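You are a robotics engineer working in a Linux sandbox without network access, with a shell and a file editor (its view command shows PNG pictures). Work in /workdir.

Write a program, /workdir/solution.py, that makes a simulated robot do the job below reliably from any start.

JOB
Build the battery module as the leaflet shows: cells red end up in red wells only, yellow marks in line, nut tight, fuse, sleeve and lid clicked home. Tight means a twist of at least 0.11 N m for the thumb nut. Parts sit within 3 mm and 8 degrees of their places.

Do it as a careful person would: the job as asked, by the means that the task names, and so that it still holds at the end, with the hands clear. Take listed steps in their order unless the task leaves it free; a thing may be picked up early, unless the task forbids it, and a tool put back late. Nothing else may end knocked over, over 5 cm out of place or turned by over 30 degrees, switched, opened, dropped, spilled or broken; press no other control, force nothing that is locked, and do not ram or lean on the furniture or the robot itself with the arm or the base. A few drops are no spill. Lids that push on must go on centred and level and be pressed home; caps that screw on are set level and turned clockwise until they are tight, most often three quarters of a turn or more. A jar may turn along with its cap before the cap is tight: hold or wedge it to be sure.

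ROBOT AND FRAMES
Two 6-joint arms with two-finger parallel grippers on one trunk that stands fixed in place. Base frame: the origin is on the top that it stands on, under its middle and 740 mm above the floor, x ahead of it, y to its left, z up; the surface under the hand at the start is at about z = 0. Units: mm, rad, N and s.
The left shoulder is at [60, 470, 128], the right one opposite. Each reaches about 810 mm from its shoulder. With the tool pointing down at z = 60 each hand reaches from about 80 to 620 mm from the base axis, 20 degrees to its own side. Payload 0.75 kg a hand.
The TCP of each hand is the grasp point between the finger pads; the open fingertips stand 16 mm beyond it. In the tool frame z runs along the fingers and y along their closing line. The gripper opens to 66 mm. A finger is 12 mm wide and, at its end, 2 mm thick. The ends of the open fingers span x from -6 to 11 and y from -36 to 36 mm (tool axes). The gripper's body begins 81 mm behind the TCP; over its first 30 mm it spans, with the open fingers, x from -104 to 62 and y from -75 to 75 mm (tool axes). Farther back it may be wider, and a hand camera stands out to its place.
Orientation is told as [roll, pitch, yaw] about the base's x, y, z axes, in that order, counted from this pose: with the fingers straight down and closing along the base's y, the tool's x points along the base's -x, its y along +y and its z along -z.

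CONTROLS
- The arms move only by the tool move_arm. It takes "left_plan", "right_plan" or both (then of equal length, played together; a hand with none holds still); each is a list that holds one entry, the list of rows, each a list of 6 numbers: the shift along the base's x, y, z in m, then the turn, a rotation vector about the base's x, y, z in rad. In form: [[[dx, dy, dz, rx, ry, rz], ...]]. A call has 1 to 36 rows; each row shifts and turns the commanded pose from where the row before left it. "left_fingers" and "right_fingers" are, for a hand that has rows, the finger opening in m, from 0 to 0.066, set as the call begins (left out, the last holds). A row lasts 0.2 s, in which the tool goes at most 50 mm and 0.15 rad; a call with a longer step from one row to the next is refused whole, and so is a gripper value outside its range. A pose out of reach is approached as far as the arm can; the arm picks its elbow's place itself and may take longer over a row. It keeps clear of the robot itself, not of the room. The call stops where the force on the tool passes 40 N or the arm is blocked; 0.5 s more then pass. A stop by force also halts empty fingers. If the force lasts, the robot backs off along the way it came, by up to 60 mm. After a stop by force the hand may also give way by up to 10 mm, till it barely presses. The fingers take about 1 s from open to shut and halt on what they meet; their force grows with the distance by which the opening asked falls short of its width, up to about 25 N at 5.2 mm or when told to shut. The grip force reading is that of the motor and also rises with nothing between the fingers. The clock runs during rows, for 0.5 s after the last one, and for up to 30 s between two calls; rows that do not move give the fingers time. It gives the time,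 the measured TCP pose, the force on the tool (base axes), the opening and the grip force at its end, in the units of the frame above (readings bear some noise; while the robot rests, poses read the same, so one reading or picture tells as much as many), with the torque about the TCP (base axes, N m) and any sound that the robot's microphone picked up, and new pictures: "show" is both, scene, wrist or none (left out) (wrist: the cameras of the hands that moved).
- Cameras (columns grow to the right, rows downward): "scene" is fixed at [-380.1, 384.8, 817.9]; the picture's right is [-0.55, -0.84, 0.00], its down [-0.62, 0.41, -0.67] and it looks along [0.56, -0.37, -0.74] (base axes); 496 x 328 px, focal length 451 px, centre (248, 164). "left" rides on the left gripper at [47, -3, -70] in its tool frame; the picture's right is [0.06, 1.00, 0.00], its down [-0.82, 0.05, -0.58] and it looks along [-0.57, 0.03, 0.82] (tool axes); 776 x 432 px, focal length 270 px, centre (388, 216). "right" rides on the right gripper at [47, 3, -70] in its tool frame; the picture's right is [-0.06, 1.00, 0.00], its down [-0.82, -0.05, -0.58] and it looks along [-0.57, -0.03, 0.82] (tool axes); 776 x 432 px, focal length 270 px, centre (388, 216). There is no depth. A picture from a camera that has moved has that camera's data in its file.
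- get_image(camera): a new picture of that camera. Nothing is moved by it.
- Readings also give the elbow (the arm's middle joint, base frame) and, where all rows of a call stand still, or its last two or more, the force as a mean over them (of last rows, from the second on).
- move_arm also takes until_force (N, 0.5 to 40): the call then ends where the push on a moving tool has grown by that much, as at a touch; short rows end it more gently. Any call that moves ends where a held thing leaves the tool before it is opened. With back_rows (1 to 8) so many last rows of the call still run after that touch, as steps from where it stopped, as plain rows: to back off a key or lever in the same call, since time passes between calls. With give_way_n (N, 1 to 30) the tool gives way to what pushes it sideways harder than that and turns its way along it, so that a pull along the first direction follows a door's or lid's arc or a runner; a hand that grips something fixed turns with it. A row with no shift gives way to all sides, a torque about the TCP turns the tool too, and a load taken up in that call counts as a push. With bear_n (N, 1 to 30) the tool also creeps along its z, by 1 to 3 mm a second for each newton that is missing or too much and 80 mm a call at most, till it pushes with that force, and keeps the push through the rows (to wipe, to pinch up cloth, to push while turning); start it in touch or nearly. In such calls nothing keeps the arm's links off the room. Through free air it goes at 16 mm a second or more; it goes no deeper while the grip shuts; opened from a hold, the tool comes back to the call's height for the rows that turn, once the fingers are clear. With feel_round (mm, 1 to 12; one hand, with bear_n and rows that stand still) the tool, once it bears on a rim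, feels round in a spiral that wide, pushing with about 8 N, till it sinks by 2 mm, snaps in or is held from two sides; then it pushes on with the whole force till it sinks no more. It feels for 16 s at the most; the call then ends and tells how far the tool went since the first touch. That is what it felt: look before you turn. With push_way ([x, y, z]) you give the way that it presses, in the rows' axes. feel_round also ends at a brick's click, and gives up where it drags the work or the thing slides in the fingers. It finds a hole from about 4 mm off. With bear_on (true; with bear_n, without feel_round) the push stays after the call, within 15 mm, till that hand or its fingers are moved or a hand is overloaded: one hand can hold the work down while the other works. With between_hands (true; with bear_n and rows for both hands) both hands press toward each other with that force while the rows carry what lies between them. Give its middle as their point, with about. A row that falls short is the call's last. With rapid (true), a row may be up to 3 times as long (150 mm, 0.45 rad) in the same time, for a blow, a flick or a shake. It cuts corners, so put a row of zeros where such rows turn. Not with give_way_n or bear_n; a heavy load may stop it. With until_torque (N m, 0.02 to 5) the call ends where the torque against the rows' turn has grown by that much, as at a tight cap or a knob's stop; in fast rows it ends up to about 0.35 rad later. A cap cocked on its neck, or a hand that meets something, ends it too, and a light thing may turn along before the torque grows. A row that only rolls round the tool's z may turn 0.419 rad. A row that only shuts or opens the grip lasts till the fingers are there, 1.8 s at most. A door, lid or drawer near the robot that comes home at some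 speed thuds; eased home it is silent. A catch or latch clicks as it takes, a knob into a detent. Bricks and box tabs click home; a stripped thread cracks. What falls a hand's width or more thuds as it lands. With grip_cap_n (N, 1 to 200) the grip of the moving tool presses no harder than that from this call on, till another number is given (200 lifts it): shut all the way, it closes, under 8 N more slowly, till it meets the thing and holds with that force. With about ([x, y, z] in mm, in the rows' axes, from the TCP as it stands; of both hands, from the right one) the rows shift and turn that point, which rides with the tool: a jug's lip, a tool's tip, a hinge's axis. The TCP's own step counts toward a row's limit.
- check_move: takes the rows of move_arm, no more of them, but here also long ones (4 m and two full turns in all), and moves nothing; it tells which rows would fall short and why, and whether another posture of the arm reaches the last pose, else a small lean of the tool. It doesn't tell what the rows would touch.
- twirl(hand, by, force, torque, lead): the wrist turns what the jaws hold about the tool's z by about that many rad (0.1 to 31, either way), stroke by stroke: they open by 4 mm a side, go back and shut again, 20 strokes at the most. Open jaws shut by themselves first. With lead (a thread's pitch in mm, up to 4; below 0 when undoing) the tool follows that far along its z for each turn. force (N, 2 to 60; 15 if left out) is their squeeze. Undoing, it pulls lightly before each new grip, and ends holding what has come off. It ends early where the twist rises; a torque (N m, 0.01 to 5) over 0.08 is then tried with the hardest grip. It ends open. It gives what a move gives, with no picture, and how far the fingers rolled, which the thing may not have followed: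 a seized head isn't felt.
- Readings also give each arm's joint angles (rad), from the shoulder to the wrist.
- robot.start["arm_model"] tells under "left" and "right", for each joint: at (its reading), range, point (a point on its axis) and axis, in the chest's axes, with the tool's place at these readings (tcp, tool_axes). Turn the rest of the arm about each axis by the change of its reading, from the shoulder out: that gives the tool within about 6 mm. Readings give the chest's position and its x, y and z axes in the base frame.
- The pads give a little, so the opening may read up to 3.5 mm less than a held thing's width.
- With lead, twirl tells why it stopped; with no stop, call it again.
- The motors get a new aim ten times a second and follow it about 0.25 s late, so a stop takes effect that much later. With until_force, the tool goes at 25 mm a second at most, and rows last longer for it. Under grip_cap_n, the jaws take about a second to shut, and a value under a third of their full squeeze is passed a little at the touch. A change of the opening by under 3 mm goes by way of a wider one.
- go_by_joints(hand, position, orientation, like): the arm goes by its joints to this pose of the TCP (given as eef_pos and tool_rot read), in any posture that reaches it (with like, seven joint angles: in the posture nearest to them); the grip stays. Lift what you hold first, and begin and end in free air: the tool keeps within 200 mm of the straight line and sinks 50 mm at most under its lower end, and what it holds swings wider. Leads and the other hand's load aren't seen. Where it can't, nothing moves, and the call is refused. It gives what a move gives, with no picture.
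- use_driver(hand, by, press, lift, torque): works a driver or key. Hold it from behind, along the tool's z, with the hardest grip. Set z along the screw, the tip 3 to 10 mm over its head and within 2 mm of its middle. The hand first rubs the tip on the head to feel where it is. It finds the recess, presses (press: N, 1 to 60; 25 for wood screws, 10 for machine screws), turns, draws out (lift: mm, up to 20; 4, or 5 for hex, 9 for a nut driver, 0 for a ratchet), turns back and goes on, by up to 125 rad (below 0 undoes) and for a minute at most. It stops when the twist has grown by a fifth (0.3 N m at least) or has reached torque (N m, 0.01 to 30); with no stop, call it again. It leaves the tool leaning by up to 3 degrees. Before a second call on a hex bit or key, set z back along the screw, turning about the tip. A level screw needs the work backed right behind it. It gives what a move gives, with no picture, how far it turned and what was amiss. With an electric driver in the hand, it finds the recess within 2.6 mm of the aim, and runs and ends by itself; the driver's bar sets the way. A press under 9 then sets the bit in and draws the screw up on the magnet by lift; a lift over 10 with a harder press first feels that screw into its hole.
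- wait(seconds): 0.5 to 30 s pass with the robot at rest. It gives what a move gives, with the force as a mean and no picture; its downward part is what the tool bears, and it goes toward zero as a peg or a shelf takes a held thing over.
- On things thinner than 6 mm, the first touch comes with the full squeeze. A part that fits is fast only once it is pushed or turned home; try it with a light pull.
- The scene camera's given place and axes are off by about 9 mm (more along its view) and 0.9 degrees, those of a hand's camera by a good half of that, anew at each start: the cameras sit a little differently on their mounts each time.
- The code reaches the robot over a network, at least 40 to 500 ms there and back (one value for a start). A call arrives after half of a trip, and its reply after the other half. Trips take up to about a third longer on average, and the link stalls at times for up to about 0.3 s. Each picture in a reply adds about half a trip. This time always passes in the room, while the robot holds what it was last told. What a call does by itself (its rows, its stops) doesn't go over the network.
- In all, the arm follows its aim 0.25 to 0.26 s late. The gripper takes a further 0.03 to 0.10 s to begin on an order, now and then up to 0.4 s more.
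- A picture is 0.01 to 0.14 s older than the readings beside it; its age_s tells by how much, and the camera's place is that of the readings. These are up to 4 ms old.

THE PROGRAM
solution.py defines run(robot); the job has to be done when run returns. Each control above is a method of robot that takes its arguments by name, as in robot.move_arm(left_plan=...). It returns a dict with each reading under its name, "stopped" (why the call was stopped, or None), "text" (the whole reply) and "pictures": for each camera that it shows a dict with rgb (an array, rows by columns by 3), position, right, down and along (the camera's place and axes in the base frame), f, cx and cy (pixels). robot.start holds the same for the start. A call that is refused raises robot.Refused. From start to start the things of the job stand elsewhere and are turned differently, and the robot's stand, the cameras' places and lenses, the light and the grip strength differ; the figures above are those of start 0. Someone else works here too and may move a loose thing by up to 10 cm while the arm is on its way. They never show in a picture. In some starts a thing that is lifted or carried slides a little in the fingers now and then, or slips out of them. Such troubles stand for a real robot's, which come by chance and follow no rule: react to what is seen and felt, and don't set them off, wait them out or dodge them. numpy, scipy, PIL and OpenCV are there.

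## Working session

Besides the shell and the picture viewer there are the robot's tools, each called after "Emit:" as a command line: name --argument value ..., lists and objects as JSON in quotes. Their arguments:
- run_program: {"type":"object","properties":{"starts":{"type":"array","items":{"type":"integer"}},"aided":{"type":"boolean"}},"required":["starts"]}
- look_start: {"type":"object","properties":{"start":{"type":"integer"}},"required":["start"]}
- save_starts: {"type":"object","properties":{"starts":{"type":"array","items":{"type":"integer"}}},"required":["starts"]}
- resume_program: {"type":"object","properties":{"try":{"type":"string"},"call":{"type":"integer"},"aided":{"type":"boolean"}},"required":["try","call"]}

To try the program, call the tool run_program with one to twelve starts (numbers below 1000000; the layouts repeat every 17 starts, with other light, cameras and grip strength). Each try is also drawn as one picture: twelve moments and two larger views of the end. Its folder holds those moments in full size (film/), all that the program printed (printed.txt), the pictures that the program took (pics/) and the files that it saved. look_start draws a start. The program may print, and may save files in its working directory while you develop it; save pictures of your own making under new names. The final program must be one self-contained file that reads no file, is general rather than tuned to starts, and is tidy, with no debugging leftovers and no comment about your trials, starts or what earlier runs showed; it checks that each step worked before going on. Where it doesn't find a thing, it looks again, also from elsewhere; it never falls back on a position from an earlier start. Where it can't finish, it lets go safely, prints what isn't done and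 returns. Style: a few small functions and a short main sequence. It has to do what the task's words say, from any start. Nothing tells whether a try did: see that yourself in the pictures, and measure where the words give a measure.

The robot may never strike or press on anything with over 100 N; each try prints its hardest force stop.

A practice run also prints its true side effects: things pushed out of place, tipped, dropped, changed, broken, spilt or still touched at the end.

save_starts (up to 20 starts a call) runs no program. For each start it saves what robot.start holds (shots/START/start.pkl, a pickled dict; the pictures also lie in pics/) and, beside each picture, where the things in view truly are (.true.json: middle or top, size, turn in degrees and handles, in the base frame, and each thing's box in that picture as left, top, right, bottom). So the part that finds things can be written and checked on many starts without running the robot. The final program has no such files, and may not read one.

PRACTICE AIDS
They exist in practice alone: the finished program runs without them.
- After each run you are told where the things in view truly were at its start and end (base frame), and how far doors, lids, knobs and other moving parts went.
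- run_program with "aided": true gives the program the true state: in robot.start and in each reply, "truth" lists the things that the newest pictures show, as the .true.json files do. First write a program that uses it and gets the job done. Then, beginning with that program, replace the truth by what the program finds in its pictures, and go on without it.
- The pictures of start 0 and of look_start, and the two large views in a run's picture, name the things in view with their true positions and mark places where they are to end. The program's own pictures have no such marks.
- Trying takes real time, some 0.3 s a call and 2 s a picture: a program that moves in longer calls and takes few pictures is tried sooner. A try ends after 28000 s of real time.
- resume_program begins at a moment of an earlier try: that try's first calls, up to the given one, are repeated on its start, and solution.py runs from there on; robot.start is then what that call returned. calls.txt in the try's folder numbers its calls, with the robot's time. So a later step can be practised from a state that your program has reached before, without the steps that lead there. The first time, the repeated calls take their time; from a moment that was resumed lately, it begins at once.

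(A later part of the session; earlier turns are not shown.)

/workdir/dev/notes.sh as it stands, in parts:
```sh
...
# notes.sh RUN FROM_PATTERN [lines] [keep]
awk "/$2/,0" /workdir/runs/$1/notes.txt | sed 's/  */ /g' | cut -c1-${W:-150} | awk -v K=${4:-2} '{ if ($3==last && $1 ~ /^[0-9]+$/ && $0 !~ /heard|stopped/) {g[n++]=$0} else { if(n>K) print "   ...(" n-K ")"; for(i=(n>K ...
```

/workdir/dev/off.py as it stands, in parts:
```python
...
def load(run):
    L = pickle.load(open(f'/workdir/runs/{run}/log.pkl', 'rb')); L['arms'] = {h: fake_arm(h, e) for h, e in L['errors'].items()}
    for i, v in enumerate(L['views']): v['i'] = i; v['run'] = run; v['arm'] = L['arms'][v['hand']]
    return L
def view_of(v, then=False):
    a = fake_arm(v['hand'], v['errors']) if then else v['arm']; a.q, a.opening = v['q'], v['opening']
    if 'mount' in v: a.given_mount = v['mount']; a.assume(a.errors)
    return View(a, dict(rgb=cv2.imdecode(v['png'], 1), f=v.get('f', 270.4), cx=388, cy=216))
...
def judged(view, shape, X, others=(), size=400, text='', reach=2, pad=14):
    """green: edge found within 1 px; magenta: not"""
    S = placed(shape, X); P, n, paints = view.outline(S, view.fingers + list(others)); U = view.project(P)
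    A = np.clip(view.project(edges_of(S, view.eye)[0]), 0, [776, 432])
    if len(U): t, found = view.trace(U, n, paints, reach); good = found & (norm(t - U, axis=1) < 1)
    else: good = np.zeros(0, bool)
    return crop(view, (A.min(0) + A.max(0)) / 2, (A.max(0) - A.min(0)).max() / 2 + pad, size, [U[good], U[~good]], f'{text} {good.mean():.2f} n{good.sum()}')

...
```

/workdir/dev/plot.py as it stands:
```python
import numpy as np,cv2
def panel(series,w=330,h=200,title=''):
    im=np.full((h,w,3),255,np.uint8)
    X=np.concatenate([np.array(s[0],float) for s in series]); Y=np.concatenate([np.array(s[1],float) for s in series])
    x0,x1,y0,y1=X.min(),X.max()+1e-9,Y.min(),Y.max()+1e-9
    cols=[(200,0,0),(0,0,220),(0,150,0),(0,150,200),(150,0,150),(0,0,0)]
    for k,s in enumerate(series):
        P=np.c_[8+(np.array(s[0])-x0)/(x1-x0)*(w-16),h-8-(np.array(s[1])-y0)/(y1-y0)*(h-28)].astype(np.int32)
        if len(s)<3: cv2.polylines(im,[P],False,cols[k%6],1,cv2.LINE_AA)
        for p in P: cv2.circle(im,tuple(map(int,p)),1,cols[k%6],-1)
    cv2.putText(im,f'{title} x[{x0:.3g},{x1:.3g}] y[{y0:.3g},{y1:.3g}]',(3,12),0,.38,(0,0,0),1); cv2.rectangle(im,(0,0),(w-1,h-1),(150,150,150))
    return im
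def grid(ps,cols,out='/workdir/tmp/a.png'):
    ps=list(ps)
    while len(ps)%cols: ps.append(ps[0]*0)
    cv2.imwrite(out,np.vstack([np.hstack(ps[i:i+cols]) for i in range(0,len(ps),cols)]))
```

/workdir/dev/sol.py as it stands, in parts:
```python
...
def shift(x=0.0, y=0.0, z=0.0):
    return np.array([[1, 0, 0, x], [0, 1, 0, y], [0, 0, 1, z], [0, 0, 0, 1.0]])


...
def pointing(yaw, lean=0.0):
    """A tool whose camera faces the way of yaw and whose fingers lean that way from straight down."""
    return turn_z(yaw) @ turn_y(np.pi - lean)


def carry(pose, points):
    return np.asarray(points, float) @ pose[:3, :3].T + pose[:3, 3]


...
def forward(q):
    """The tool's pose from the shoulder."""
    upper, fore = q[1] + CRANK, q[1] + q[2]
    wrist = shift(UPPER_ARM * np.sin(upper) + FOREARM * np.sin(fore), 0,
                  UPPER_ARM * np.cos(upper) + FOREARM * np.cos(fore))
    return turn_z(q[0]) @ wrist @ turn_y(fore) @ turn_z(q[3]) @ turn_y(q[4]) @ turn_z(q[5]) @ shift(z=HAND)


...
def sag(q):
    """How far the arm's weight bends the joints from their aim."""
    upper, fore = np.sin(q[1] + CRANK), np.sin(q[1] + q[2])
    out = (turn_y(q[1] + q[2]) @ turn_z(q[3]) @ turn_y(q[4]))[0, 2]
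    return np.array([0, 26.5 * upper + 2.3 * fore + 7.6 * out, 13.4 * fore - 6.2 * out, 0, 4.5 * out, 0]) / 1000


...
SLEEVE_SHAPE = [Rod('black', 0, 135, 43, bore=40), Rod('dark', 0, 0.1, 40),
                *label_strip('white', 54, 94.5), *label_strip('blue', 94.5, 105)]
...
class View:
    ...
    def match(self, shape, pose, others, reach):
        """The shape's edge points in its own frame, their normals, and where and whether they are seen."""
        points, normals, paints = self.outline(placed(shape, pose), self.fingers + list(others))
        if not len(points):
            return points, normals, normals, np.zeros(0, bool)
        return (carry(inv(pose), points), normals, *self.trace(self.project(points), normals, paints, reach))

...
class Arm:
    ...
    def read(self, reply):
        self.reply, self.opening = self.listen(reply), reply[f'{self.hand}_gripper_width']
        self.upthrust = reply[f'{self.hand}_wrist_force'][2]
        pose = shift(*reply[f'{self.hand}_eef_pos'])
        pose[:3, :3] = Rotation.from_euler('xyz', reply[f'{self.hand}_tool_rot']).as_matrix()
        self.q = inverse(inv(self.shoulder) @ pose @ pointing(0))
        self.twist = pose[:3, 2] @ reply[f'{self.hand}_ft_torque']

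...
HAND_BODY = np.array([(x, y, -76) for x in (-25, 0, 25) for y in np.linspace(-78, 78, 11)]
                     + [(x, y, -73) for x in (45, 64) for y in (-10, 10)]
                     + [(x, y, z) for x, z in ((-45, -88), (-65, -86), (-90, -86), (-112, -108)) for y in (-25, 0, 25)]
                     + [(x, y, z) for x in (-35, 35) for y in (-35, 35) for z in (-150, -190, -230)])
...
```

```bash
cd /workdir && cat src/55_bench.py src/60_finding.py src/85_survey.py
```

```text
# ---------------------------------------------------------------- what is known of the bench

def own_body():
    """A height map of the robot's post and the bases of its arms."""
    heights = np.zeros(MAP_SIZE, np.float32)
    stamp(heights, [Rod('black', 0, 110, 48), Rod('black', 0, 250, 34), Rod('black', 0, 600, 34, (-40, 0))])
    for y in (-470, 470):
        stamp(heights, [Rod('black', 0, 12, 100, (60, y)), Rod('black', 0, 150, 62, (60, y))])
    return heights


class Bench:
    """The arms, the loose and the built parts, maps of the table, and the tool poses of failed attempts."""

    def __init__(self, robot):
        self.arms = [Arm(robot, 'left'), Arm(robot, 'right')]
        self.loose, self.built, self.failed = [], [], []
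        self.fixed, self.table, self.bare, self.jig = own_body(), None, None, None

    def other(self, arm):
        return self.arms[arm is self.arms[0]]

    def room(self, without=None):
        """What the hand has to keep clear of while it handles a part; the table is no higher than that part is seen."""
        heights = self.fixed.copy()
        for part in self.loose + self.built:
            if part is not without:
                stamp(heights, part.solids)
        if without:
            heights[heights == 0] = min(edges_of(without.solids, 1e5 * UP)[0][:, 2].min(), 0)
        return Room(heights)

    @contextlib.contextmanager
    def attempting(self, *poses):
        """If what is done with these tool poses fails, they are shunned from then on."""
        self.failed += poses
        yield
        del self.failed[-len(poses):]

    def near(self, part):
        return solids_near([other for other in self.loose + self.built if other is not part], part.middle)

    def host(self, step):
        return next(part for part in self.built if part.kind is step.host)

    def missing(self, kind):
        """How many parts of the kind are neither built in nor found."""
        return sum(step.kind is kind for step in STEPS) - sum(part.kind is kind for part in self.built + self.loose)


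# ---------------------------------------------------------------- finding things

LANDMARK = JIG_SHAPE + FOOT_SHAPE
UNCALIBRATED = np.array([20, 20, 20, 100, 100, 100])
FOOT_SCATTER = np.array([16, 16, 0, 0, 0, 170])
SURE, LIKELY = 0.9, 0.55
MAP_SPOTS = MAP_CORNER + MAP_STEP * np.moveaxis(np.indices(MAP_SIZE), 0, -1)
WITHIN_REACH = np.float32(np.hypot(MAP_SPOTS[..., 0] - 60, np.abs(MAP_SPOTS[..., 1]) - 470) < 680)


def overhead(view, image, height):
    """An image of the view as it lies on the map, if all that it shows is at that height."""
    plane = [[0, MAP_STEP, MAP_CORNER[0]], [MAP_STEP, 0, MAP_CORNER[1]], [0, 0, height], [0, 0, 1]]
    lens = np.c_[view.focal * np.eye(3, 2), [*view.centre, 1]]
    return cv2.warpPerspective(image, lens @ inv(view.camera)[:3] @ plane, MAP_SIZE[::-1].tolist(),
                               flags=cv2.WARP_INVERSE_MAP | cv2.INTER_LINEAR)


def blobs(views, paint, heights, radius, count, where=WITHIN_REACH):
    """The points where the views agree best on a round patch of the paint at each of the heights, after their scores."""
    votes = np.min([sum(overhead(view, view.showing(paint), height) for view in views)
                    / (sum(overhead(view, view.steepness, height) for view in views) + 0.7) for height in heights], 0)
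    votes, patches = cv2.GaussianBlur(votes, (0, 0), 1.2), 0
    for angle in around(16):
        inner, outer = (np.roll(votes, np.rint(size * turn_z(angle)[:2, 0] / MAP_STEP).astype(int), (0, 1))
                        for size in (radius - 7, radius + 6))
        patches += np.sqrt(np.maximum(inner - outer, 0)) * where / 16
    for _ in range(count):
        _, best, _, cell = cv2.minMaxLoc(patches)
        if best > 0.15:
            yield best, np.r_[MAP_CORNER + MAP_STEP * np.array(cell[::-1]), sum(heights) / len(heights)]
        cv2.circle(patches, cell, int(1.7 * radius / MAP_STEP), 0, -1)


def best_views(views, kind, point, others):
    """The views that show a part at the point best."""
    corners = point + np.array(list(itertools.product((-0.7, 0.7), repeat=3))) * [kind.radius, kind.radius, kind.middle]

    def worth(view):
        open_way = view.frames(view.project(corners)) & (cast(others + view.fingers, view.eye, corners - view.eye)[0] > 0.97)
        shown = sample(view.steepness + view.showing(kind.paint), view.project(point)[None, None])[0, 0]
        return (0.1 + open_way.mean()) ** 2 * shown / norm(point - view.eye)

    return sorted(views, key=worth, reverse=True)[:3]


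def find_foot(views):
    """The best sighting of the foot in the views of an arm whose errors are not yet known."""
    for yaw in np.radians([0, 20, -20, 40, -40]):
        fits = []
        for view in views:
            for _, point in blobs([view], 'red', [45], 35, 2):
                guess = shift(*point[:2]) @ turn_z(yaw)
                fits.append(seek_shape([view], LANDMARK, guess, UNCALIBRATED, scatter(guess, FOOT_SCATTER)))
        best = max(fits, key=lambda fit: fit.share * fit.count, default=None)
        if best and best.share > 0.5:
            return shift(*best.pose[:2, 3]) @ turn_z(heading(best.pose[:, 0]))
    return None


def leeway(kind, pose, spread):
    """A spread along the base's axes as one along the part's own; a round part is not turned."""
    own = (spread.reshape(2, 3) @ np.abs(pose[:3, :3])).ravel()
    return own if len(kind.turns) < 4 else np.r_[own[:5], 1]


def likeliest(views, shape, pose, point, others):
    """The pose near the given one in which the shape's edges match the views best, after its score."""
    for reach, blur in (([16, 16, 7, 0, 0, 270], 2.6), ([5, 5, 4, 0, 0, 130], 1.5)):
        moves = scatter(shift(*point), np.array(reach), 400)
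        scores = sum(view.scores(placed(shape, pose), moves, others, blur) for view in views)
        pose = moves[scores.argmax()] @ pose
    return scores.max(), pose


def find_at(views, kind, point, postures, others):
    """The best fit of a part whose middle is near the point; it tries the postures till one fits well."""
    views, fits = best_views(views, kind, point, others), []
    for rests, tilt in postures:
        poses = [shift(*(point - carry(rest, kind.middle * UP))) @ rest for rest in rests]
        scene = others + Part(kind, poses[0]).holder
        guesses = sorted((likeliest(views, kind.shape, pose, point, scene) for pose in poses), key=lambda guess: -guess[0])
        spread = np.array([6, 6, 6, tilt, tilt, 200])
        fits += [fit_shape(views, kind.shape, guess, leeway(kind, guess, spread), scene, (4, 3, 2, 2))
                 for _, guess in guesses[:3]]
        if max(fit.share for fit in fits) > 0.65:
            break
    return max(fits, key=lambda fit: fit.share)


def find_parts(bench, views, kind, anyhow):
    """The missing parts of a kind; anyhow: also those that are aslant or on top of things."""
    span, count, known, finds = max(kind.middle - 19, 0), bench.missing(kind), bench.built + bench.loose, []
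    searches = [({kind.middle + 4 - span, kind.middle + 4 + span}, kind.postures), ([kind.radius], kind.postures[1:])]
    searches += [([height], kind.postures + [ASLANT]) for height in range(20, 150, 20) if anyhow]
    seeds = ((score, point, postures) for heights, postures in searches if postures
             for score, point in blobs(views, kind.paint, heights, kind.radius, count + 4, bench.table))
    for score, point, postures in seeds:
        sure = [part for worth, part in finds if worth > SURE]
        if len(sure) >= count:
            break
        if not any(part.covers(point) for part in known + sure):
            fit = find_at(views, kind, point, postures, solids_near(known + sure, point))
            letdowns = sum(norm(pose[:2, 3] - point[:2]) < 20 + kind.radius for pose in bench.failed)
            finds.append((fit.share + score / 2 - 0.05 * letdowns, Part(kind, fit.pose)))
    parts = []
    for worth, part in sorted(finds, key=lambda find: -find[0]):
        if worth > LIKELY and not any(other.covers(part.middle) for other in known + parts):
            parts.append(part)
    return parts[:count]


def turn_to_label(views, sleeve):
    """Turns the sleeve's pose to where the views show its label, or else cannot rule it out."""
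    outward = np.array([turn_z(angle)[:3, 0] for angle in around(90)])
    points, votes = carry(sleeve.pose, -43 * outward + np.outer([60, 75, 90], UP)[:, None]), 0
    for view in views:
        pixels, rays = view.project(points), points - view.eye
        facing = (rays * (outward @ sleeve.pose[:3, :3].T)).sum(2) / norm(rays, axis=2)
        weights = np.maximum(facing - 0.2, 0) * view.frames(pixels) * (sample(view.steepness, pixels) > 0)
        votes += (weights * np.clip(sample(view.image, pixels)[..., 0] / 40 - 2.2, -1, 1)).sum(0)
    best = max(range(90), key=lambda turn: np.roll(votes, 10 - turn)[:21].sum())
    sleeve.pose = sleeve.pose @ turn_z(around(90)[best])


def hidden_heights(views):
    """For each place, up to which height no view has seen bare table through it."""
    heights, hidden = np.zeros(MAP_SIZE, np.float32), True
    hues = [tint(cv2.blur(view.image, (3, 3))) - MEAN_TINTS[0] for view in views]
    tables = [cv2.erode(np.uint8((norm(hue * [1, 1, 0.4], axis=2) < 0.1) & (view.steepness > 0)), None)
              for view, hue in zip(views, hues)]
    for level in range(0, 260, 20):
        hidden &= sum(overhead(view, table, level) for view, table in zip(views, tables)) == 0
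        heights[hidden] = level + 20
    return heights


def chart(views):
    """The heights of the robot and of the tall things at the back, the places where parts may be, and the bare places."""
    hidden, fixed, ahead = hidden_heights(views), own_body(), MAP_SPOTS[..., 0]
    bare = cv2.morphologyEx(np.uint8(hidden == 0), cv2.MORPH_OPEN, disc(20))
    table = cv2.fillConvexPoly(0 * bare, cv2.convexHull(cv2.findNonZero(bare)), 1)
    tall = cv2.morphologyEx(np.uint8(hidden > 150), cv2.MORPH_CLOSE, disc(8)) & cv2.erode(table, disc(16)) & (ahead > 400)
    count, labels, boxes, _ = cv2.connectedComponentsWithStats(cv2.morphologyEx(tall, cv2.MORPH_OPEN, disc(24)))
    for label in range(1, count):
        if ahead[labels == label].max() > 620:
            leans_back = boxes[label, cv2.CC_STAT_WIDTH] * MAP_STEP > 330
            depth = MAP_STEP * np.cumsum(np.cumsum(labels == label, 0) > 0, 0)
            fixed = np.maximum(fixed, np.float32(np.minimum(depth * (2.2 if leans_back else 200), 320)))
    return fixed, WITHIN_REACH * table * (fixed < 13), bare


# ---------------------------------------------------------------- looking round

def glance(arm, pose):
    """A picture from as near to the pose as the arm gets, on a way high above all things."""
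    with contextlib.suppress(Trouble):
        arm.follow(arm.swing(arm.q, arm.joints_near(pose)), opening=66)
    return arm.look()


def sweep(arm, aside=0.0):
    """Pictures of the arm's half of the table."""
    stations = [(1.3, -1), (1.3, 1), (0.75, 1), (0.75, -1), (0.2, -1), (0.2, 1), (-0.35, 1), (-0.35, -1)]
    return [glance(arm, arm.shoulder @ turn_z((aside - way) * arm.side) @ shift(350, 0, 125) @ pointing(1.15 * turn, -0.1))
            for way, turn in stations]


def vantages(bench, arm, point, height):
    """Poses of many kinds, high above all things, from which the camera sees the point beside the fingers."""
    room, outward = Room(bench.fixed), heading(point - arm.shoulder[:3, 3])
    for yaw, lean in ((0, 0.75), (0.8, 0.55), (1.5, 0.3), (0, 0), (-1.5, 0.3), (-0.8, 0.55), (0, 0.35)):
        camera = pointing(outward + yaw, lean) @ arm.mount
        way = camera[:3, :3] @ [0, -0.3, 1]
        eye = point + way * (height + camera[2, 3] - point[2]) / way[2]
        pose = shift(*(eye - camera[:3, 3])) @ pointing(outward + yaw, lean)
        pose = arm.tool_at(arm.joints_near(pose))
        if pose[2, 3] > height - 25 and room.overlap(carry(pose, HAND_BODY), 3) < 0:
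            yield pose


def learn_from(view, foot):
    """Calibrates the view's arm by the foot, if the view shows it."""
    view.locate()
    for guess in [foot] + [shift(*(point - foot[:3, 3])[:2]) @ foot for _, point in blobs([view], 'red', [45], 35, 1)]:
        fit = seek_shape([view], LANDMARK, guess, UNCALIBRATED, scatter(guess, FOOT_SCATTER))
        if fit.share > 0.55 and fit.count > 100:
            view.arm.note(view, fit)
            view.arm.calibrate(foot)
            return


def learn_fingers(view):
    view.locate()
    view.fingers, own = [], view.fingers
    fit = fit_shape([view], fingers(view.opening), view.tool, np.array([3, 3, 5, 10, 10, 30]), (), (24, 12, 6, 3, 2))
    view.fingers = own
    if fit.share > 0.6:
        view.arm.note(view, fit, of_fingers=True)
    return fit.share > 0.6


def find_bearings(bench):
    """Finds the foot and calibrates both arms by it; gives the pictures that it took for that."""
    for aside in (0, 0.25, -0.25):
        sweeps = [sweep(arm, aside) for arm in bench.arms[::-1]][::-1]
        foot = find_foot(sweeps[0][:4] + sweeps[1][:4])
        if foot is not None:
            break
    else:
        raise Trouble('the foot is not to be seen')
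    for arm, views in zip(bench.arms, sweeps):
        views += [glance(arm, pose) for pose in vantages(bench, arm, carry(foot, 30 * UP), 205)]
        glance(arm, arm.home)
        for view in views[::-1]:
            learn_from(view, foot)
        any(learn_fingers(view) for view in views[7::-1])
        arm.calibrate(foot)
    left, right = (arm.stand[:3, 3] for arm in bench.arms)
    foot = inv(shift(*(left + right)[:2] / 2) @ turn_z(heading(left - right) - np.pi / 2) @ shift(-60)) @ foot
    for arm, views in zip(bench.arms, sweeps):
        arm.calibrate(foot)
        for view in views:
            view.locate()
    bench.jig, bench.built = foot, [Part(JIG, foot), Part(FOOT, foot)]
    return sweeps[0] + sweeps[1]


def survey(bench, views, lost=None):
    """Maps the table and finds all loose parts; the lost kind is sought in every posture."""
    bench.fixed, bench.table, bench.bare = chart(views)
    bench.loose = []
    for kind in (SLEEVE, CELL, PLATE, BOARD, LID, NUT, PILLAR, FUSE):
        bench.loose += find_parts(bench, views, kind, kind is lost)
    for part in bench.loose:
        if part.kind is SLEEVE:
            turn_to_label(views, part)


def look_again(bench, step, attempt):
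    """Looks for the step's lost part from new places; it may also have fallen into its own place."""
    for arm in bench.arms:
        park(bench, arm)
    views = [view for arm in bench.arms for view in sweep(arm, 0.2 * np.sin(2 * attempt))]
    arm, part = bench.arms[int(bench.jig[1, 3] < 0)], Part(step.kind, bench.host(step).pose @ step.place)
    closer = [glance(arm, pose) for pose in vantages(bench, arm, part.middle, 240)]
    if np.median([shows(bench, view, part) for view in closer or views]) > 0.15:
        bench.built.append(part)
    survey(bench, views + closer, step.kind if attempt > 1 else None)
    if part in bench.built and (step.clicks or step.kind is NUT):
        bench.loose.append(bench.built.pop())
```

```bash
cd /workdir/dev && python - <<'EOF'
from off import *
P=[]
for r,i in (('024_start31',163),('024_start31',157),('024_start0',135),('024_start0',130)):
    v=load(r)['views'][i]; view=view_of(v,True); X=[f for f in v['fits'] if f[0]=='SLEEVE'][-1][2]
    P.append(judged(view,SLEEVE_SHAPE,X,text=i,size=300))
grid(P,4)
EOF
```

```text
(no output)
```

View /workdir/tmp/a.png

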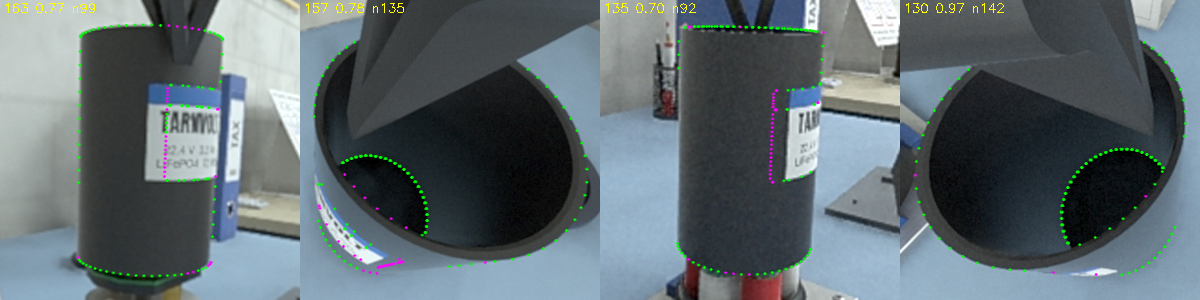

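```bash
cd /workdir/dev && for s in 28 0; do grep -B3 -A1 "^TROUBLE.*out of reach" ../runs/024_start$s/notes.txt | sed 's/  */ /g' | grep -v " fit " | cut -c1-330 | grep -v glance | head -14; done; cat ../src/70_plan.py ../src/45_ways.py
```

```text
 393 r travel [ 227. -481.6 64.2 -4.8 7. -124.4] F [1.1 0.7 3.2] w 65.5 
 395 r take_hold [ 226.5 -481.9 47. -5.3 7.1 -124.2] F [-0.2 0.8 3.6] w 65.5 {'right hand out of reach, approached as far as the arm can': "row 2 (row 2: the arm would meet the robot's body; short by 5.0 mm and 0.0 rad)"}
TROUBLE 395 right hand out of reach, approached as far as the arm can
PLAN 395 4.1 0s right control board build [ 227. -481. 23. 5. -7. 55.] [283. -50. 132. 0. -0. -90.]
--
 399 r take_hold [ 227. -482.4 45.7 5.5 -6.4 55.1] F [1.6 1.2 4.8] w 65.5 
 401 r glide [ 227.1 -482. 44.3 5.5 -6.4 55.1] F [1.6 1.1 3.4] w 65.5 {'right hand out of reach, approached as far as the arm can': "row 3 (row 3: the arm would meet the robot's body; short by 3.0 mm and 0.0 rad)"}
TROUBLE 401 right hand out of reach, approached as far as the arm can
PLAN 401 4.9 0s right control board build [ 226. -481. 23. -5. 7. -125.] [283. -50. 132. -0. 0. 90.]
--
 407 r glide [ 229.2 -480. 36.8 -5.7 6.9 -125. ] F [ 0.7 -1.8 3.7] w 65.5 
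 408 r glide [ 229. -479.9 36.7 -5.8 7. -125. ] F [ 0.2 -2.3 3.3] w 65.5 {'right hand out of reach, approached as far as the arm can': "row 2 (row 2: the arm would meet the robot's body; short by 3.0 mm and 0.0 rad)"}
TROUBLE 408 right hand out of reach, approached as far as the arm can
PLAN 408 5.9 0s right control board build [ 227. -481. 23. 5. -7. 55.] [283. -50. 132. 0. -0. -90.]
 476 r glide [ 134.4 -330.5 40.1 0. 0.3 58.3] F [0. 0.8 3.4] w 38.9 
 477 r glide [ 134.3 -330.5 40. 0. 0.3 58.3] F [-0.6 0.5 2.9] w 38.9 {'right hand out of reach, approached as far as the arm can': "row 1 (row 1: the arm would meet the robot's body; short by 4.0 mm and 0.0 rad)"}
TROUBLE 477 right hand out of reach, approached as far as the arm can
PLAN 477 2.4 0s right thumb nut build [ 133. -330. 28. -0. -0. 88.] [242. -46. 154. -0. -0. 92.]


# ---------------------------------------------------------------- choosing a hold

Plan = collections.namedtuple('Plan', 'cost part arm grip goal step')
NO_PLAN, DETOUR = Plan(np.inf, *[None] * 5), 3.5


def cheapest(plans):
    return min(plans, key=lambda plan: plan.cost, default=NO_PLAN)


def strain(arm, pose, rise):
    """A cost for the arm's posture at the pose and above it; endless where it cannot get there."""
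    if pose[2, 2] > -0.2 or abs(pose[2, 1]) > 0.55:
        return np.inf
    low, high = arm.joints_for(pose), arm.joints_for(shift(z=rise) @ pose)
    spare = np.min([low - JOINT_LOW, high - JOINT_LOW, JOINT_HIGH - low, JOINT_HIGH - high], axis=0)
    if spare.min() < 0:
        return np.inf
    return 6 * np.maximum(0.35 - spare, 0).sum() + 0.7 * abs(low[3]) + 0.15 * abs(low[5]) + 5 * (1 + pose[2, 2])


def crowding(room, pose, opening, leeway_up):
    """A cost for how near the hand comes to other things; endless where staying that much higher would not clear them."""
    points = carry(pose, hand_points(opening))
    overlap = max(room.overlap(points, HAND_MARGINS), 0)
    if overlap > leeway_up:
        return np.inf
    return overlap / 4 + np.clip(room.overlap(points + overlap * UP, HAND_MARGINS + 1), 0, 12) / 4


def awkwardness(kind, pose):
    """A cost for building a part in with the tool leaning: the camera then sees less, and the nut cannot be twirled."""
    return np.inf if kind is NUT and pose[2, 2] > -0.99 else 8 * (pose[2, 0] + 0.1) ** 2


def effort(bench, room, arm, opening, step=None):
    """The function that gives the whole cost of having the tool at a pose, on the table or for a step."""
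    rise, leeway_up = (step.entry + 26, 20 if step.kind is CELL else 1.5) if step else (45, 5)
    failed, known = np.reshape(bench.failed, (-1, 4, 4)), {}

    def cost(pose):
        key = np.rint(pose * 500 + 0.123).astype(int).tobytes()
        if key not in known:
            known[key] = strain(arm, pose, rise) + (awkwardness(step.kind, pose) if step else 0)
            if known[key] < np.inf:
                letdowns = (norm((failed - pose) * [100, 100, 100, 1], axis=(1, 2)) < 60).sum()
                known[key] += crowding(room, pose, opening, leeway_up) + 0.7 * letdowns ** 2
        return known[key]

    return cost


def best_transfer(bench, room, part, goal, step=None, limit=np.inf):
    """The easiest way to bring a part to the goal in one hold, if one costs less than the limit."""
    best, holds = NO_PLAN, part.kind.grips
    for arm, (width, opening) in itertools.product(bench.arms, {grip[1:] for grip in holds}):
        taking, leaving = effort(bench, room, arm, opening), effort(bench, room, arm, width + 6, step)
        for grip in holds:
            cost = taking(part.pose @ grip.pose) if grip[1:] == (width, opening) else np.inf
            for turn in part.kind.turns if cost < limit else ():
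                total = cost + 1.5 * leaving(goal @ turn @ grip.pose)
                if total < limit:
                    best, limit = Plan(total, part, arm, grip, goal @ turn, step), total
    return best


def rests(bench, room, part, lying=False, away_from=None):
    """Poses in which the part can be put down on bare table, at spots that are handy for the arms."""
    free = cv2.erode(bench.bare & (room.heights[0] < 2), disc(24 + (part.kind.middle if lying else part.kind.radius)))
    handy = -norm(MAP_SPOTS - bench.jig[:2, 3], axis=2) - 0.5 * norm(MAP_SPOTS - part.middle[:2], axis=2)
    handy[(free == 0) | (away_from is not None and norm(MAP_SPOTS - away_from[:2], axis=2) < 170)] = -FAR
    stances = ([shift(z=part.kind.radius) @ rest @ shift(z=-part.kind.middle) for rest in LYING[0][::2]] if lying
               else turns(12)[:max(12 // len(part.kind.turns), 1)])
    for _ in range(10):
        _, best, _, cell = cv2.minMaxLoc(handy)
        if best > -FAR:
            yield from (shift(*MAP_SPOTS[cell[::-1]]) @ stance for stance in stances)
        cv2.circle(handy, cell, 70 // MAP_STEP, -FAR, -1)


def best_relay(bench, part, goal, step, limit=np.inf, lying=False):
    """The easiest way to put the part down where another hold can bring it to the goal."""
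    best, room = NO_PLAN, bench.room(part)
    for rest in rests(bench, room, part, lying):
        onward = best_transfer(bench, room, Part(part.kind, rest), goal, step, limit - DETOUR).cost + DETOUR
        plan = best_transfer(bench, room, part, rest, None, 2 * (limit - onward)) if onward < limit else NO_PLAN
        if plan.arm:
            best = plan._replace(cost=onward + plan.cost / 2)
            limit = best.cost
    return best


def rearrangements(bench, part):
    """Ways to help a part that cannot be stood up as it is: to lay it down otherwise, or to move what is near it."""
    for stand in itertools.islice(rests(bench, bench.room(part), part), 2):
        yield best_relay(bench, part, stand, None, lying=True)
    for other in sorted(bench.loose, key=lambda other: norm((other.middle - part.middle)[:2]) - 2 * other.middle[2]):
        if other is not part and norm((other.middle - part.middle)[:2]) < 160:
            room = bench.room(other)
            yield cheapest(best_transfer(bench, room, other, rest) for rest in rests(bench, room, other, False, part.middle))


def choose(bench, step):
    """What to do next for a step: to build a part in, or first to put something down elsewhere."""
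    goal, parts = bench.host(step).pose @ step.place, [part for part in bench.loose if part.kind is step.kind]
    best = cheapest(best_transfer(bench, bench.room(part), part, goal, step) for part in parts)
    for part in parts:
        if best.cost > DETOUR + 3:
            best = cheapest([best, best_relay(bench, part, goal, step, best.cost - 2)])
    for plan in itertools.chain([best], *(rearrangements(bench, part) for part in parts)):
        if plan.arm:
            return plan
    bench.loose = [part for part in bench.loose if part not in parts]
    raise Trouble(f'no {step.kind.name} can be taken')

# ---------------------------------------------------------------- keeping clear

MAP_CORNER, MAP_STEP, MAP_SIZE = np.array([-250, -800]), 2, np.array([520, 800])
MARGINS = np.array([1, 4, 9, 18])
HAND_BODY = np.array([(x, y, -76) for x in (-25, 0, 25) for y in np.linspace(-78, 78, 11)]
                     + [(x, y, -73) for x in (45, 64) for y in (-10, 10)]
                     + [(x, y, z) for x, z in ((-45, -88), (-65, -86), (-90, -86), (-112, -108)) for y in (-25, 0, 25)]
                     + [(x, y, z) for x in (-35, 35) for y in (-35, 35) for z in (-150, -190, -230)])
FINGER_LEVELS = np.array([0, 5, 10, 16, 24, 34, 46, 60, 74])
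HAND_MARGINS = np.r_[[2] * len(HAND_BODY), np.tile(FINGER_LEVELS > 30, 12)]
TIP, FLIGHT_LEVEL = 16.0, 145


def hand_points(opening):
    """Points on the outside of the hand, in the tool's frame."""
    up = FINGER_LEVELS
    return np.vstack([HAND_BODY] + [np.c_[across, finger * (opening / 2 + thick), TIP - up]
                                    for across in (-5 - 0.3 * up, 1 + 0 * up, 8 + 0.25 * up)
                                    for finger in (-1, 1) for thick in (0 * up, np.maximum(2, 0.5 + 0.48 * up))])


def map_cells(points):
    return tuple(np.clip(np.rint((points[:, :2] - MAP_CORNER) / MAP_STEP), 0, MAP_SIZE - 1).astype(int).T)


def disc(radius):
    return cv2.getStructuringElement(cv2.MORPH_ELLIPSE, (int(radius // MAP_STEP * 2 + 1),) * 2)


def stamp(heights, solids):
    """Raises the height map to the top of the solids."""
    corners = edges_of(solids, 1e5 * UP)[0]
    low, high = corners.min(0) // MAP_STEP * MAP_STEP, corners.max(0) + MAP_STEP
    spots = np.mgrid[low[0]:high[0]:MAP_STEP, low[1]:high[1]:MAP_STEP, 0:1].reshape(3, -1).T
    np.maximum.at(heights, map_cells(spots), 1e5 * (1 - cast(solids, 1e5 * UP, spots - 1e5 * UP)[0]))


class Room:
    """The heights of all that stands on the table, grown by each of the margins."""

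    def __init__(self, heights):
        self.heights = np.array([cv2.dilate(heights, disc(margin)) + 0.7 * margin for margin in MARGINS])

    def overlap(self, points, margins):
        """By how much the points would have to rise to be clear."""
        return (self.heights[(margins, *map_cells(points))] - points[:, 2]).max()

    def route(self, arm, goal, body):
        """Joint angles that lead up, across above all loose things, and down to the goal."""
        options = []
        for level in range(170, 430, 20):
            up, down = (arm.line(end, shift(z=max(0, level - end[2, 3])) @ end) for end in (arm.tool, goal))
            across = arm.swing(up[-1], down[-1])
            swept = np.vstack([carry(arm.tool_at(q), body) for q in np.linspace(up[-1], down[-1], 2 * len(across) + 1)])
            overlap = max(self.overlap(swept, 3), FLIGHT_LEVEL - swept[:, 2].min())
            options.append((overlap, [*up, *across, *down[-2::-1], arm.joints_near(goal)]))
            if overlap < 0:
                break
        return min(options, key=lambda option: option[0])[1]
```

```bash
cd /workdir/dev && cat > k1.py <<'EOF'
from off import *
import glob,re
bad=[];good=[]
for f in sorted(glob.glob('/workdir/runs/02[0-9]_start*/notes.txt')):
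    for line in open(f):
        m=re.match(r'\s+(\d+) ([lr]) (\w+)\s+\[([^\]]*)\]',line)
        if not m: continue
        p=np.array(m[4].split(),float); X=shift(*p[:3]); X[:3,:3]=Rotation.from_euler('xyz',p[3:],degrees=True).as_matrix(); T=X@inv(pointing(0))
        base=np.array([60,470 if m[2]=='l' else -470]); B=carry(T,HAND_BODY); d=norm(B[:,:2]-base,axis=1); low=B[:,2]<170
        if not low.any(): continue
        k=np.where(low,d,999).argmin()
        row=(round(d[k]),round(B[k,2]),HAND_BODY[k].round().tolist(),'tcp',round(norm(p[:2]-base)),round(p[2]),'axis@-100',round(norm(carry(T,[0,0,-100])[:2]-base)),f.split('/')[-2],m[1],p[:2].round().tolist())
        if "robot's body" in line: bad.append(row)
        elif d[k]<140: good.append(row)
for r in bad: print('BAD',*r)
seen=set()
for r in sorted(good):
    key=(r[8],int(r[9])//15)
    if key not in seen: seen.add(key); print('ok',*r)
EOF
python k1.py | head -40
```

```text
BAD 94 113 [64.0, -10.0, -73.0] tcp 158 40 axis@-100 159 024_start0 477 [134.0, -330.0]
BAD 186 159 [0.0, -78.0, -76.0] tcp 176 108 axis@-100 232 024_start20 608 [-105.0, -409.0]
BAD 207 169 [25.0, 62.0, -76.0] tcp 179 120 axis@-100 243 024_start20 609 [-110.0, -412.0]
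BAD 188 160 [0.0, -78.0, -76.0] tcp 178 108 axis@-100 235 024_start20 610 [-108.0, -410.0]
BAD 209 169 [25.0, 62.0, -76.0] tcp 179 120 axis@-100 244 024_start20 611 [-109.0, -410.0]
BAD 177 145 [25.0, -78.0, -76.0] tcp 175 121 axis@-100 222 024_start20 612 [-105.0, -409.0]
BAD 223 167 [-25.0, -31.0, -76.0] tcp 179 120 axis@-100 251 024_start20 613 [-109.0, -411.0]
BAD 178 144 [25.0, -78.0, -76.0] tcp 176 120 axis@-100 223 024_start20 614 [-105.0, -407.0]
BAD 223 167 [-25.0, -31.0, -76.0] tcp 179 120 axis@-100 251 024_start20 615 [-109.0, -412.0]
BAD 188 161 [0.0, -78.0, -76.0] tcp 177 109 axis@-100 234 024_start20 616 [-106.0, -409.0]
BAD 207 169 [25.0, 62.0, -76.0] tcp 177 120 axis@-100 242 024_start20 617 [-107.0, -411.0]
BAD 156 153 [-25.0, 78.0, -76.0] tcp 175 124 axis@-100 199 024_start20 619 [-104.0, -411.0]
BAD 88 126 [-25.0, -78.0, -76.0] tcp 167 47 axis@-100 169 024_start28 395 [226.0, -482.0]
BAD 90 124 [25.0, 78.0, -76.0] tcp 168 44 axis@-100 171 024_start28 401 [227.0, -482.0]
BAD 92 117 [-25.0, -78.0, -76.0] tcp 169 37 axis@-100 172 024_start28 408 [229.0, -480.0]
BAD 90 124 [25.0, 78.0, -76.0] tcp 167 43 axis@-100 171 024_start28 414 [227.0, -481.0]
ok 80 144 [64.0, 10.0, -73.0] tcp 143 70 axis@-100 145 021_start10 274 [115.0, 338.0]
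ok 88 143 [-25.0, -78.0, -76.0] tcp 167 64 axis@-100 169 024_start28 393 [227.0, -482.0]
ok 90 125 [-25.0, -78.0, -76.0] tcp 168 45 axis@-100 171 024_start28 405 [228.0, -482.0]
ok 90 150 [-25.0, -78.0, -76.0] tcp 150 69 axis@-100 165 021_start10 232 [123.0, 333.0]
ok 92 143 [64.0, 10.0, -73.0] tcp 156 69 axis@-100 157 024_start19 174 [178.0, 368.0]
ok 93 138 [64.0, -10.0, -73.0] tcp 156 65 axis@-100 157 024_start0 472 [135.0, -333.0]
ok 96 140 [64.0, 10.0, -73.0] tcp 158 65 axis@-100 161 021_start7 508 [218.0, -462.0]
ok 97 100 [64.0, 10.0, -73.0] tcp 158 26 axis@-100 158 024_start0 485 [133.0, -330.0]
ok 97 123 [64.0, 10.0, -73.0] tcp 160 48 axis@-100 162 021_start7 511 [220.0, -463.0]
ok 99 111 [64.0, 10.0, -73.0] tcp 141 24 axis@-100 167 024_start23 533 [198.0, -446.0]
ok 103 149 [-25.0, 78.0, -76.0] tcp 154 69 axis@-100 172 021_start10 189 [121.0, 328.0]
ok 108 111 [25.0, -78.0, -76.0] tcp 188 33 axis@-100 190 021_start12 711 [162.0, -311.0]
ok 108 155 [-25.0, 78.0, -76.0] tcp 156 75 axis@-100 175 024_start21 178 [120.0, 326.0]
ok 109 149 [-25.0, 78.0, -76.0] tcp 156 68 axis@-100 176 024_start21 180 [118.0, 325.0]
ok 110 93 [64.0, -10.0, -73.0] tcp 181 26 axis@-100 166 024_start20 451 [207.0, -366.0]
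ok 110 102 [64.0, -10.0, -73.0] tcp 181 36 axis@-100 166 024_start20 448 [206.0, -364.0]
ok 115 142 [64.0, -10.0, -73.0] tcp 179 69 axis@-100 179 021_start3 180 [60.0, 291.0]
ok 115 143 [64.0, -10.0, -73.0] tcp 179 70 axis@-100 179 021_start3 179 [59.0, 291.0]
ok 115 165 [64.0, 10.0, -73.0] tcp 178 91 axis@-100 179 024_start20 218 [58.0, 292.0]
ok 116 148 [-25.0, 78.0, -76.0] tcp 174 67 axis@-100 191 024_start31 177 [138.0, 315.0]
ok 118 99 [64.0, -10.0, -73.0] tcp 181 26 axis@-100 182 021_start5 412 [197.0, -589.0]
ok 124 108 [-25.0, -78.0, -76.0] tcp 171 22 axis@-100 201 024_start28 423 [231.0, -474.0]
ok 132 97 [64.0, -10.0, -73.0] tcp 196 24 axis@-100 197 024_start26 540 [256.0, -486.0]
ok 132 98 [64.0, -10.0, -73.0] tcp 196 24 axis@-100 197 024_start26 539 [256.0, -486.0]
```

```bash
cd /workdir/dev && python - <<'EOF'
from off import *
D=pickle.load(open('/workdir/tmp/moves.pkl','rb'))
import re
for s,M in D.items():
    T=re.findall(r'TROUBLE (\d+) (stopped.{30,50}|\w+ hand out)',open(f'/workdir/runs/024_start{s}/notes.txt').read())
    for c,why in T[:4]:
        i=next(i for i,m in enumerate(M) if m[0]==int(c)); h=M[i][1]
        lag=lambda m:(forward(m[4])-forward(m[3]+sag(m[4])))[2,3]
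        before=[lag(m) for m in M[:i] if m[1]==h and m[2] in('travel','glance','take_hold')][-3:]
        after=[(m[2][:3],round(lag(m),1)) for m in M[i+1:] if m[1]==h][:3]
        print(s,c,why[-28:],np.round(before,1),'at',round(lag(M[i]),1),'after',after,'sag',round((forward(M[i][4])-forward(M[i][4]-sag(M[i][4])))[2,3],1))
EOF
```

```text
0 477 right hand out [-0.7 -1.3 -1.4] at 8.8 after [('tra', np.float64(2.3)), ('tak', np.float64(1.7)), ('gli', np.float64(2.1))] sag -1.6
0 543 ): the torque grew by the am [2.3 1.7 3.6] at 2.5 after [('rol', np.float64(3.0)), ('rol', np.float64(3.3)), ('rol', np.float64(3.5))] sag -10.8
18 517 : the torque grew by the amo [ 7.2  7.2 -7. ] at -1.0 after [('rol', np.float64(2.7)), ('rol', np.float64(4.0)), ('rol', np.float64(4.5))] sag -12.1
20 608 right hand out [ -5.1  -7.  141.4] at 49.2 after [('tra', np.float64(62.1)), ('tra', np.float64(49.9)), ('tra', np.float64(61.4))] sag -2.3
20 609 right hand out [ -7.  141.4  49.2] at 62.1 after [('tra', np.float64(49.9)), ('tra', np.float64(61.4)), ('tra', np.float64(62.4))] sag -2.5
20 610 right hand out [141.4  49.2  62.1] at 49.9 after [('tra', np.float64(61.4)), ('tra', np.float64(62.4)), ('tra', np.float64(61.7))] sag -2.3
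20 611 right hand out [49.2 62.1 49.9] at 61.4 after [('tra', np.float64(62.4)), ('tra', np.float64(61.7)), ('tra', np.float64(61.3))] sag -2.5
21 513 ): the torque grew by the am [7.  7.4 5.2] at 1.8 after [('rol', np.float64(3.2)), ('rol', np.float64(5.2)), ('rol', np.float64(5.7))] sag -15.1
23 616 : the torque grew by the amo [1.1 1.  0.9] at -3.3 after [('rol', np.float64(8.2)), ('rol', np.float64(11.9)), ('rol', np.float64(12.1))] sag -15.4
25 548 ): the torque grew by the am [4.2 4.8 3.5] at 2.2 after [('rol', np.float64(9.6)), ('rol', np.float64(10.7)), ('rol', np.float64(11.0))] sag -15.7
25 569 : the torque grew by the amo [4.2 4.8 3.5] at 13.5 after [('rol', np.float64(10.9)), ('rol', np.float64(11.0)), ('rol', np.float64(10.9))] sag -15.8
26 598 ): the torque grew by the am [-0.5 -2.2 -1.4] at 3.5 after [('rol', np.float64(3.8)), ('rol', np.float64(4.0)), ('rol', np.float64(4.2))] sag -10.3
28 395 right hand out [  2.3 124.8  -0.3] at 4.1 after [('tra', np.float64(3.4)), ('tra', np.float64(2.2)), ('tak', np.float64(2.9))] sag -1.8
28 401 right hand out [3.4 2.2 2.9] at 9.4 after [('tra', np.float64(4.0)), ('tra', np.float64(3.0)), ('tak', np.float64(2.1))] sag -1.8
28 408 right hand out [4.  3.  2.1] at 9.7 after [('tra', np.float64(4.7)), ('tra', np.float64(3.9)), ('tak', np.float64(3.2))] sag -1.8
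28 414 right hand out [4.7 3.9 3.2] at 8.5 after [('tra', np.float64(28.4)), ('tra', np.float64(2.1)), ('tak', np.float64(2.4))] sag -1.8
30 478 : the held thing left the to [2.4 2.4 2.7] at 1.1 after [('rol', np.float64(4.0)), ('rol', np.float64(5.8)), ('rol', np.float64(6.4))] sag -13.6
31 586 ): the torque grew by the am [7.3 6.1 3.9] at 4.7 after [('rol', np.float64(5.3)), ('rol', np.float64(5.5)), ('rol', np.float64(6.1))] sag -12.5
33 658 : the torque grew by the amo [  3.9 -10.   -9.4] at 2.2 after [('rol', np.float64(3.8)), ('rol', np.float64(4.7)), ('rol', np.float64(5.2))] sag -12.6
```

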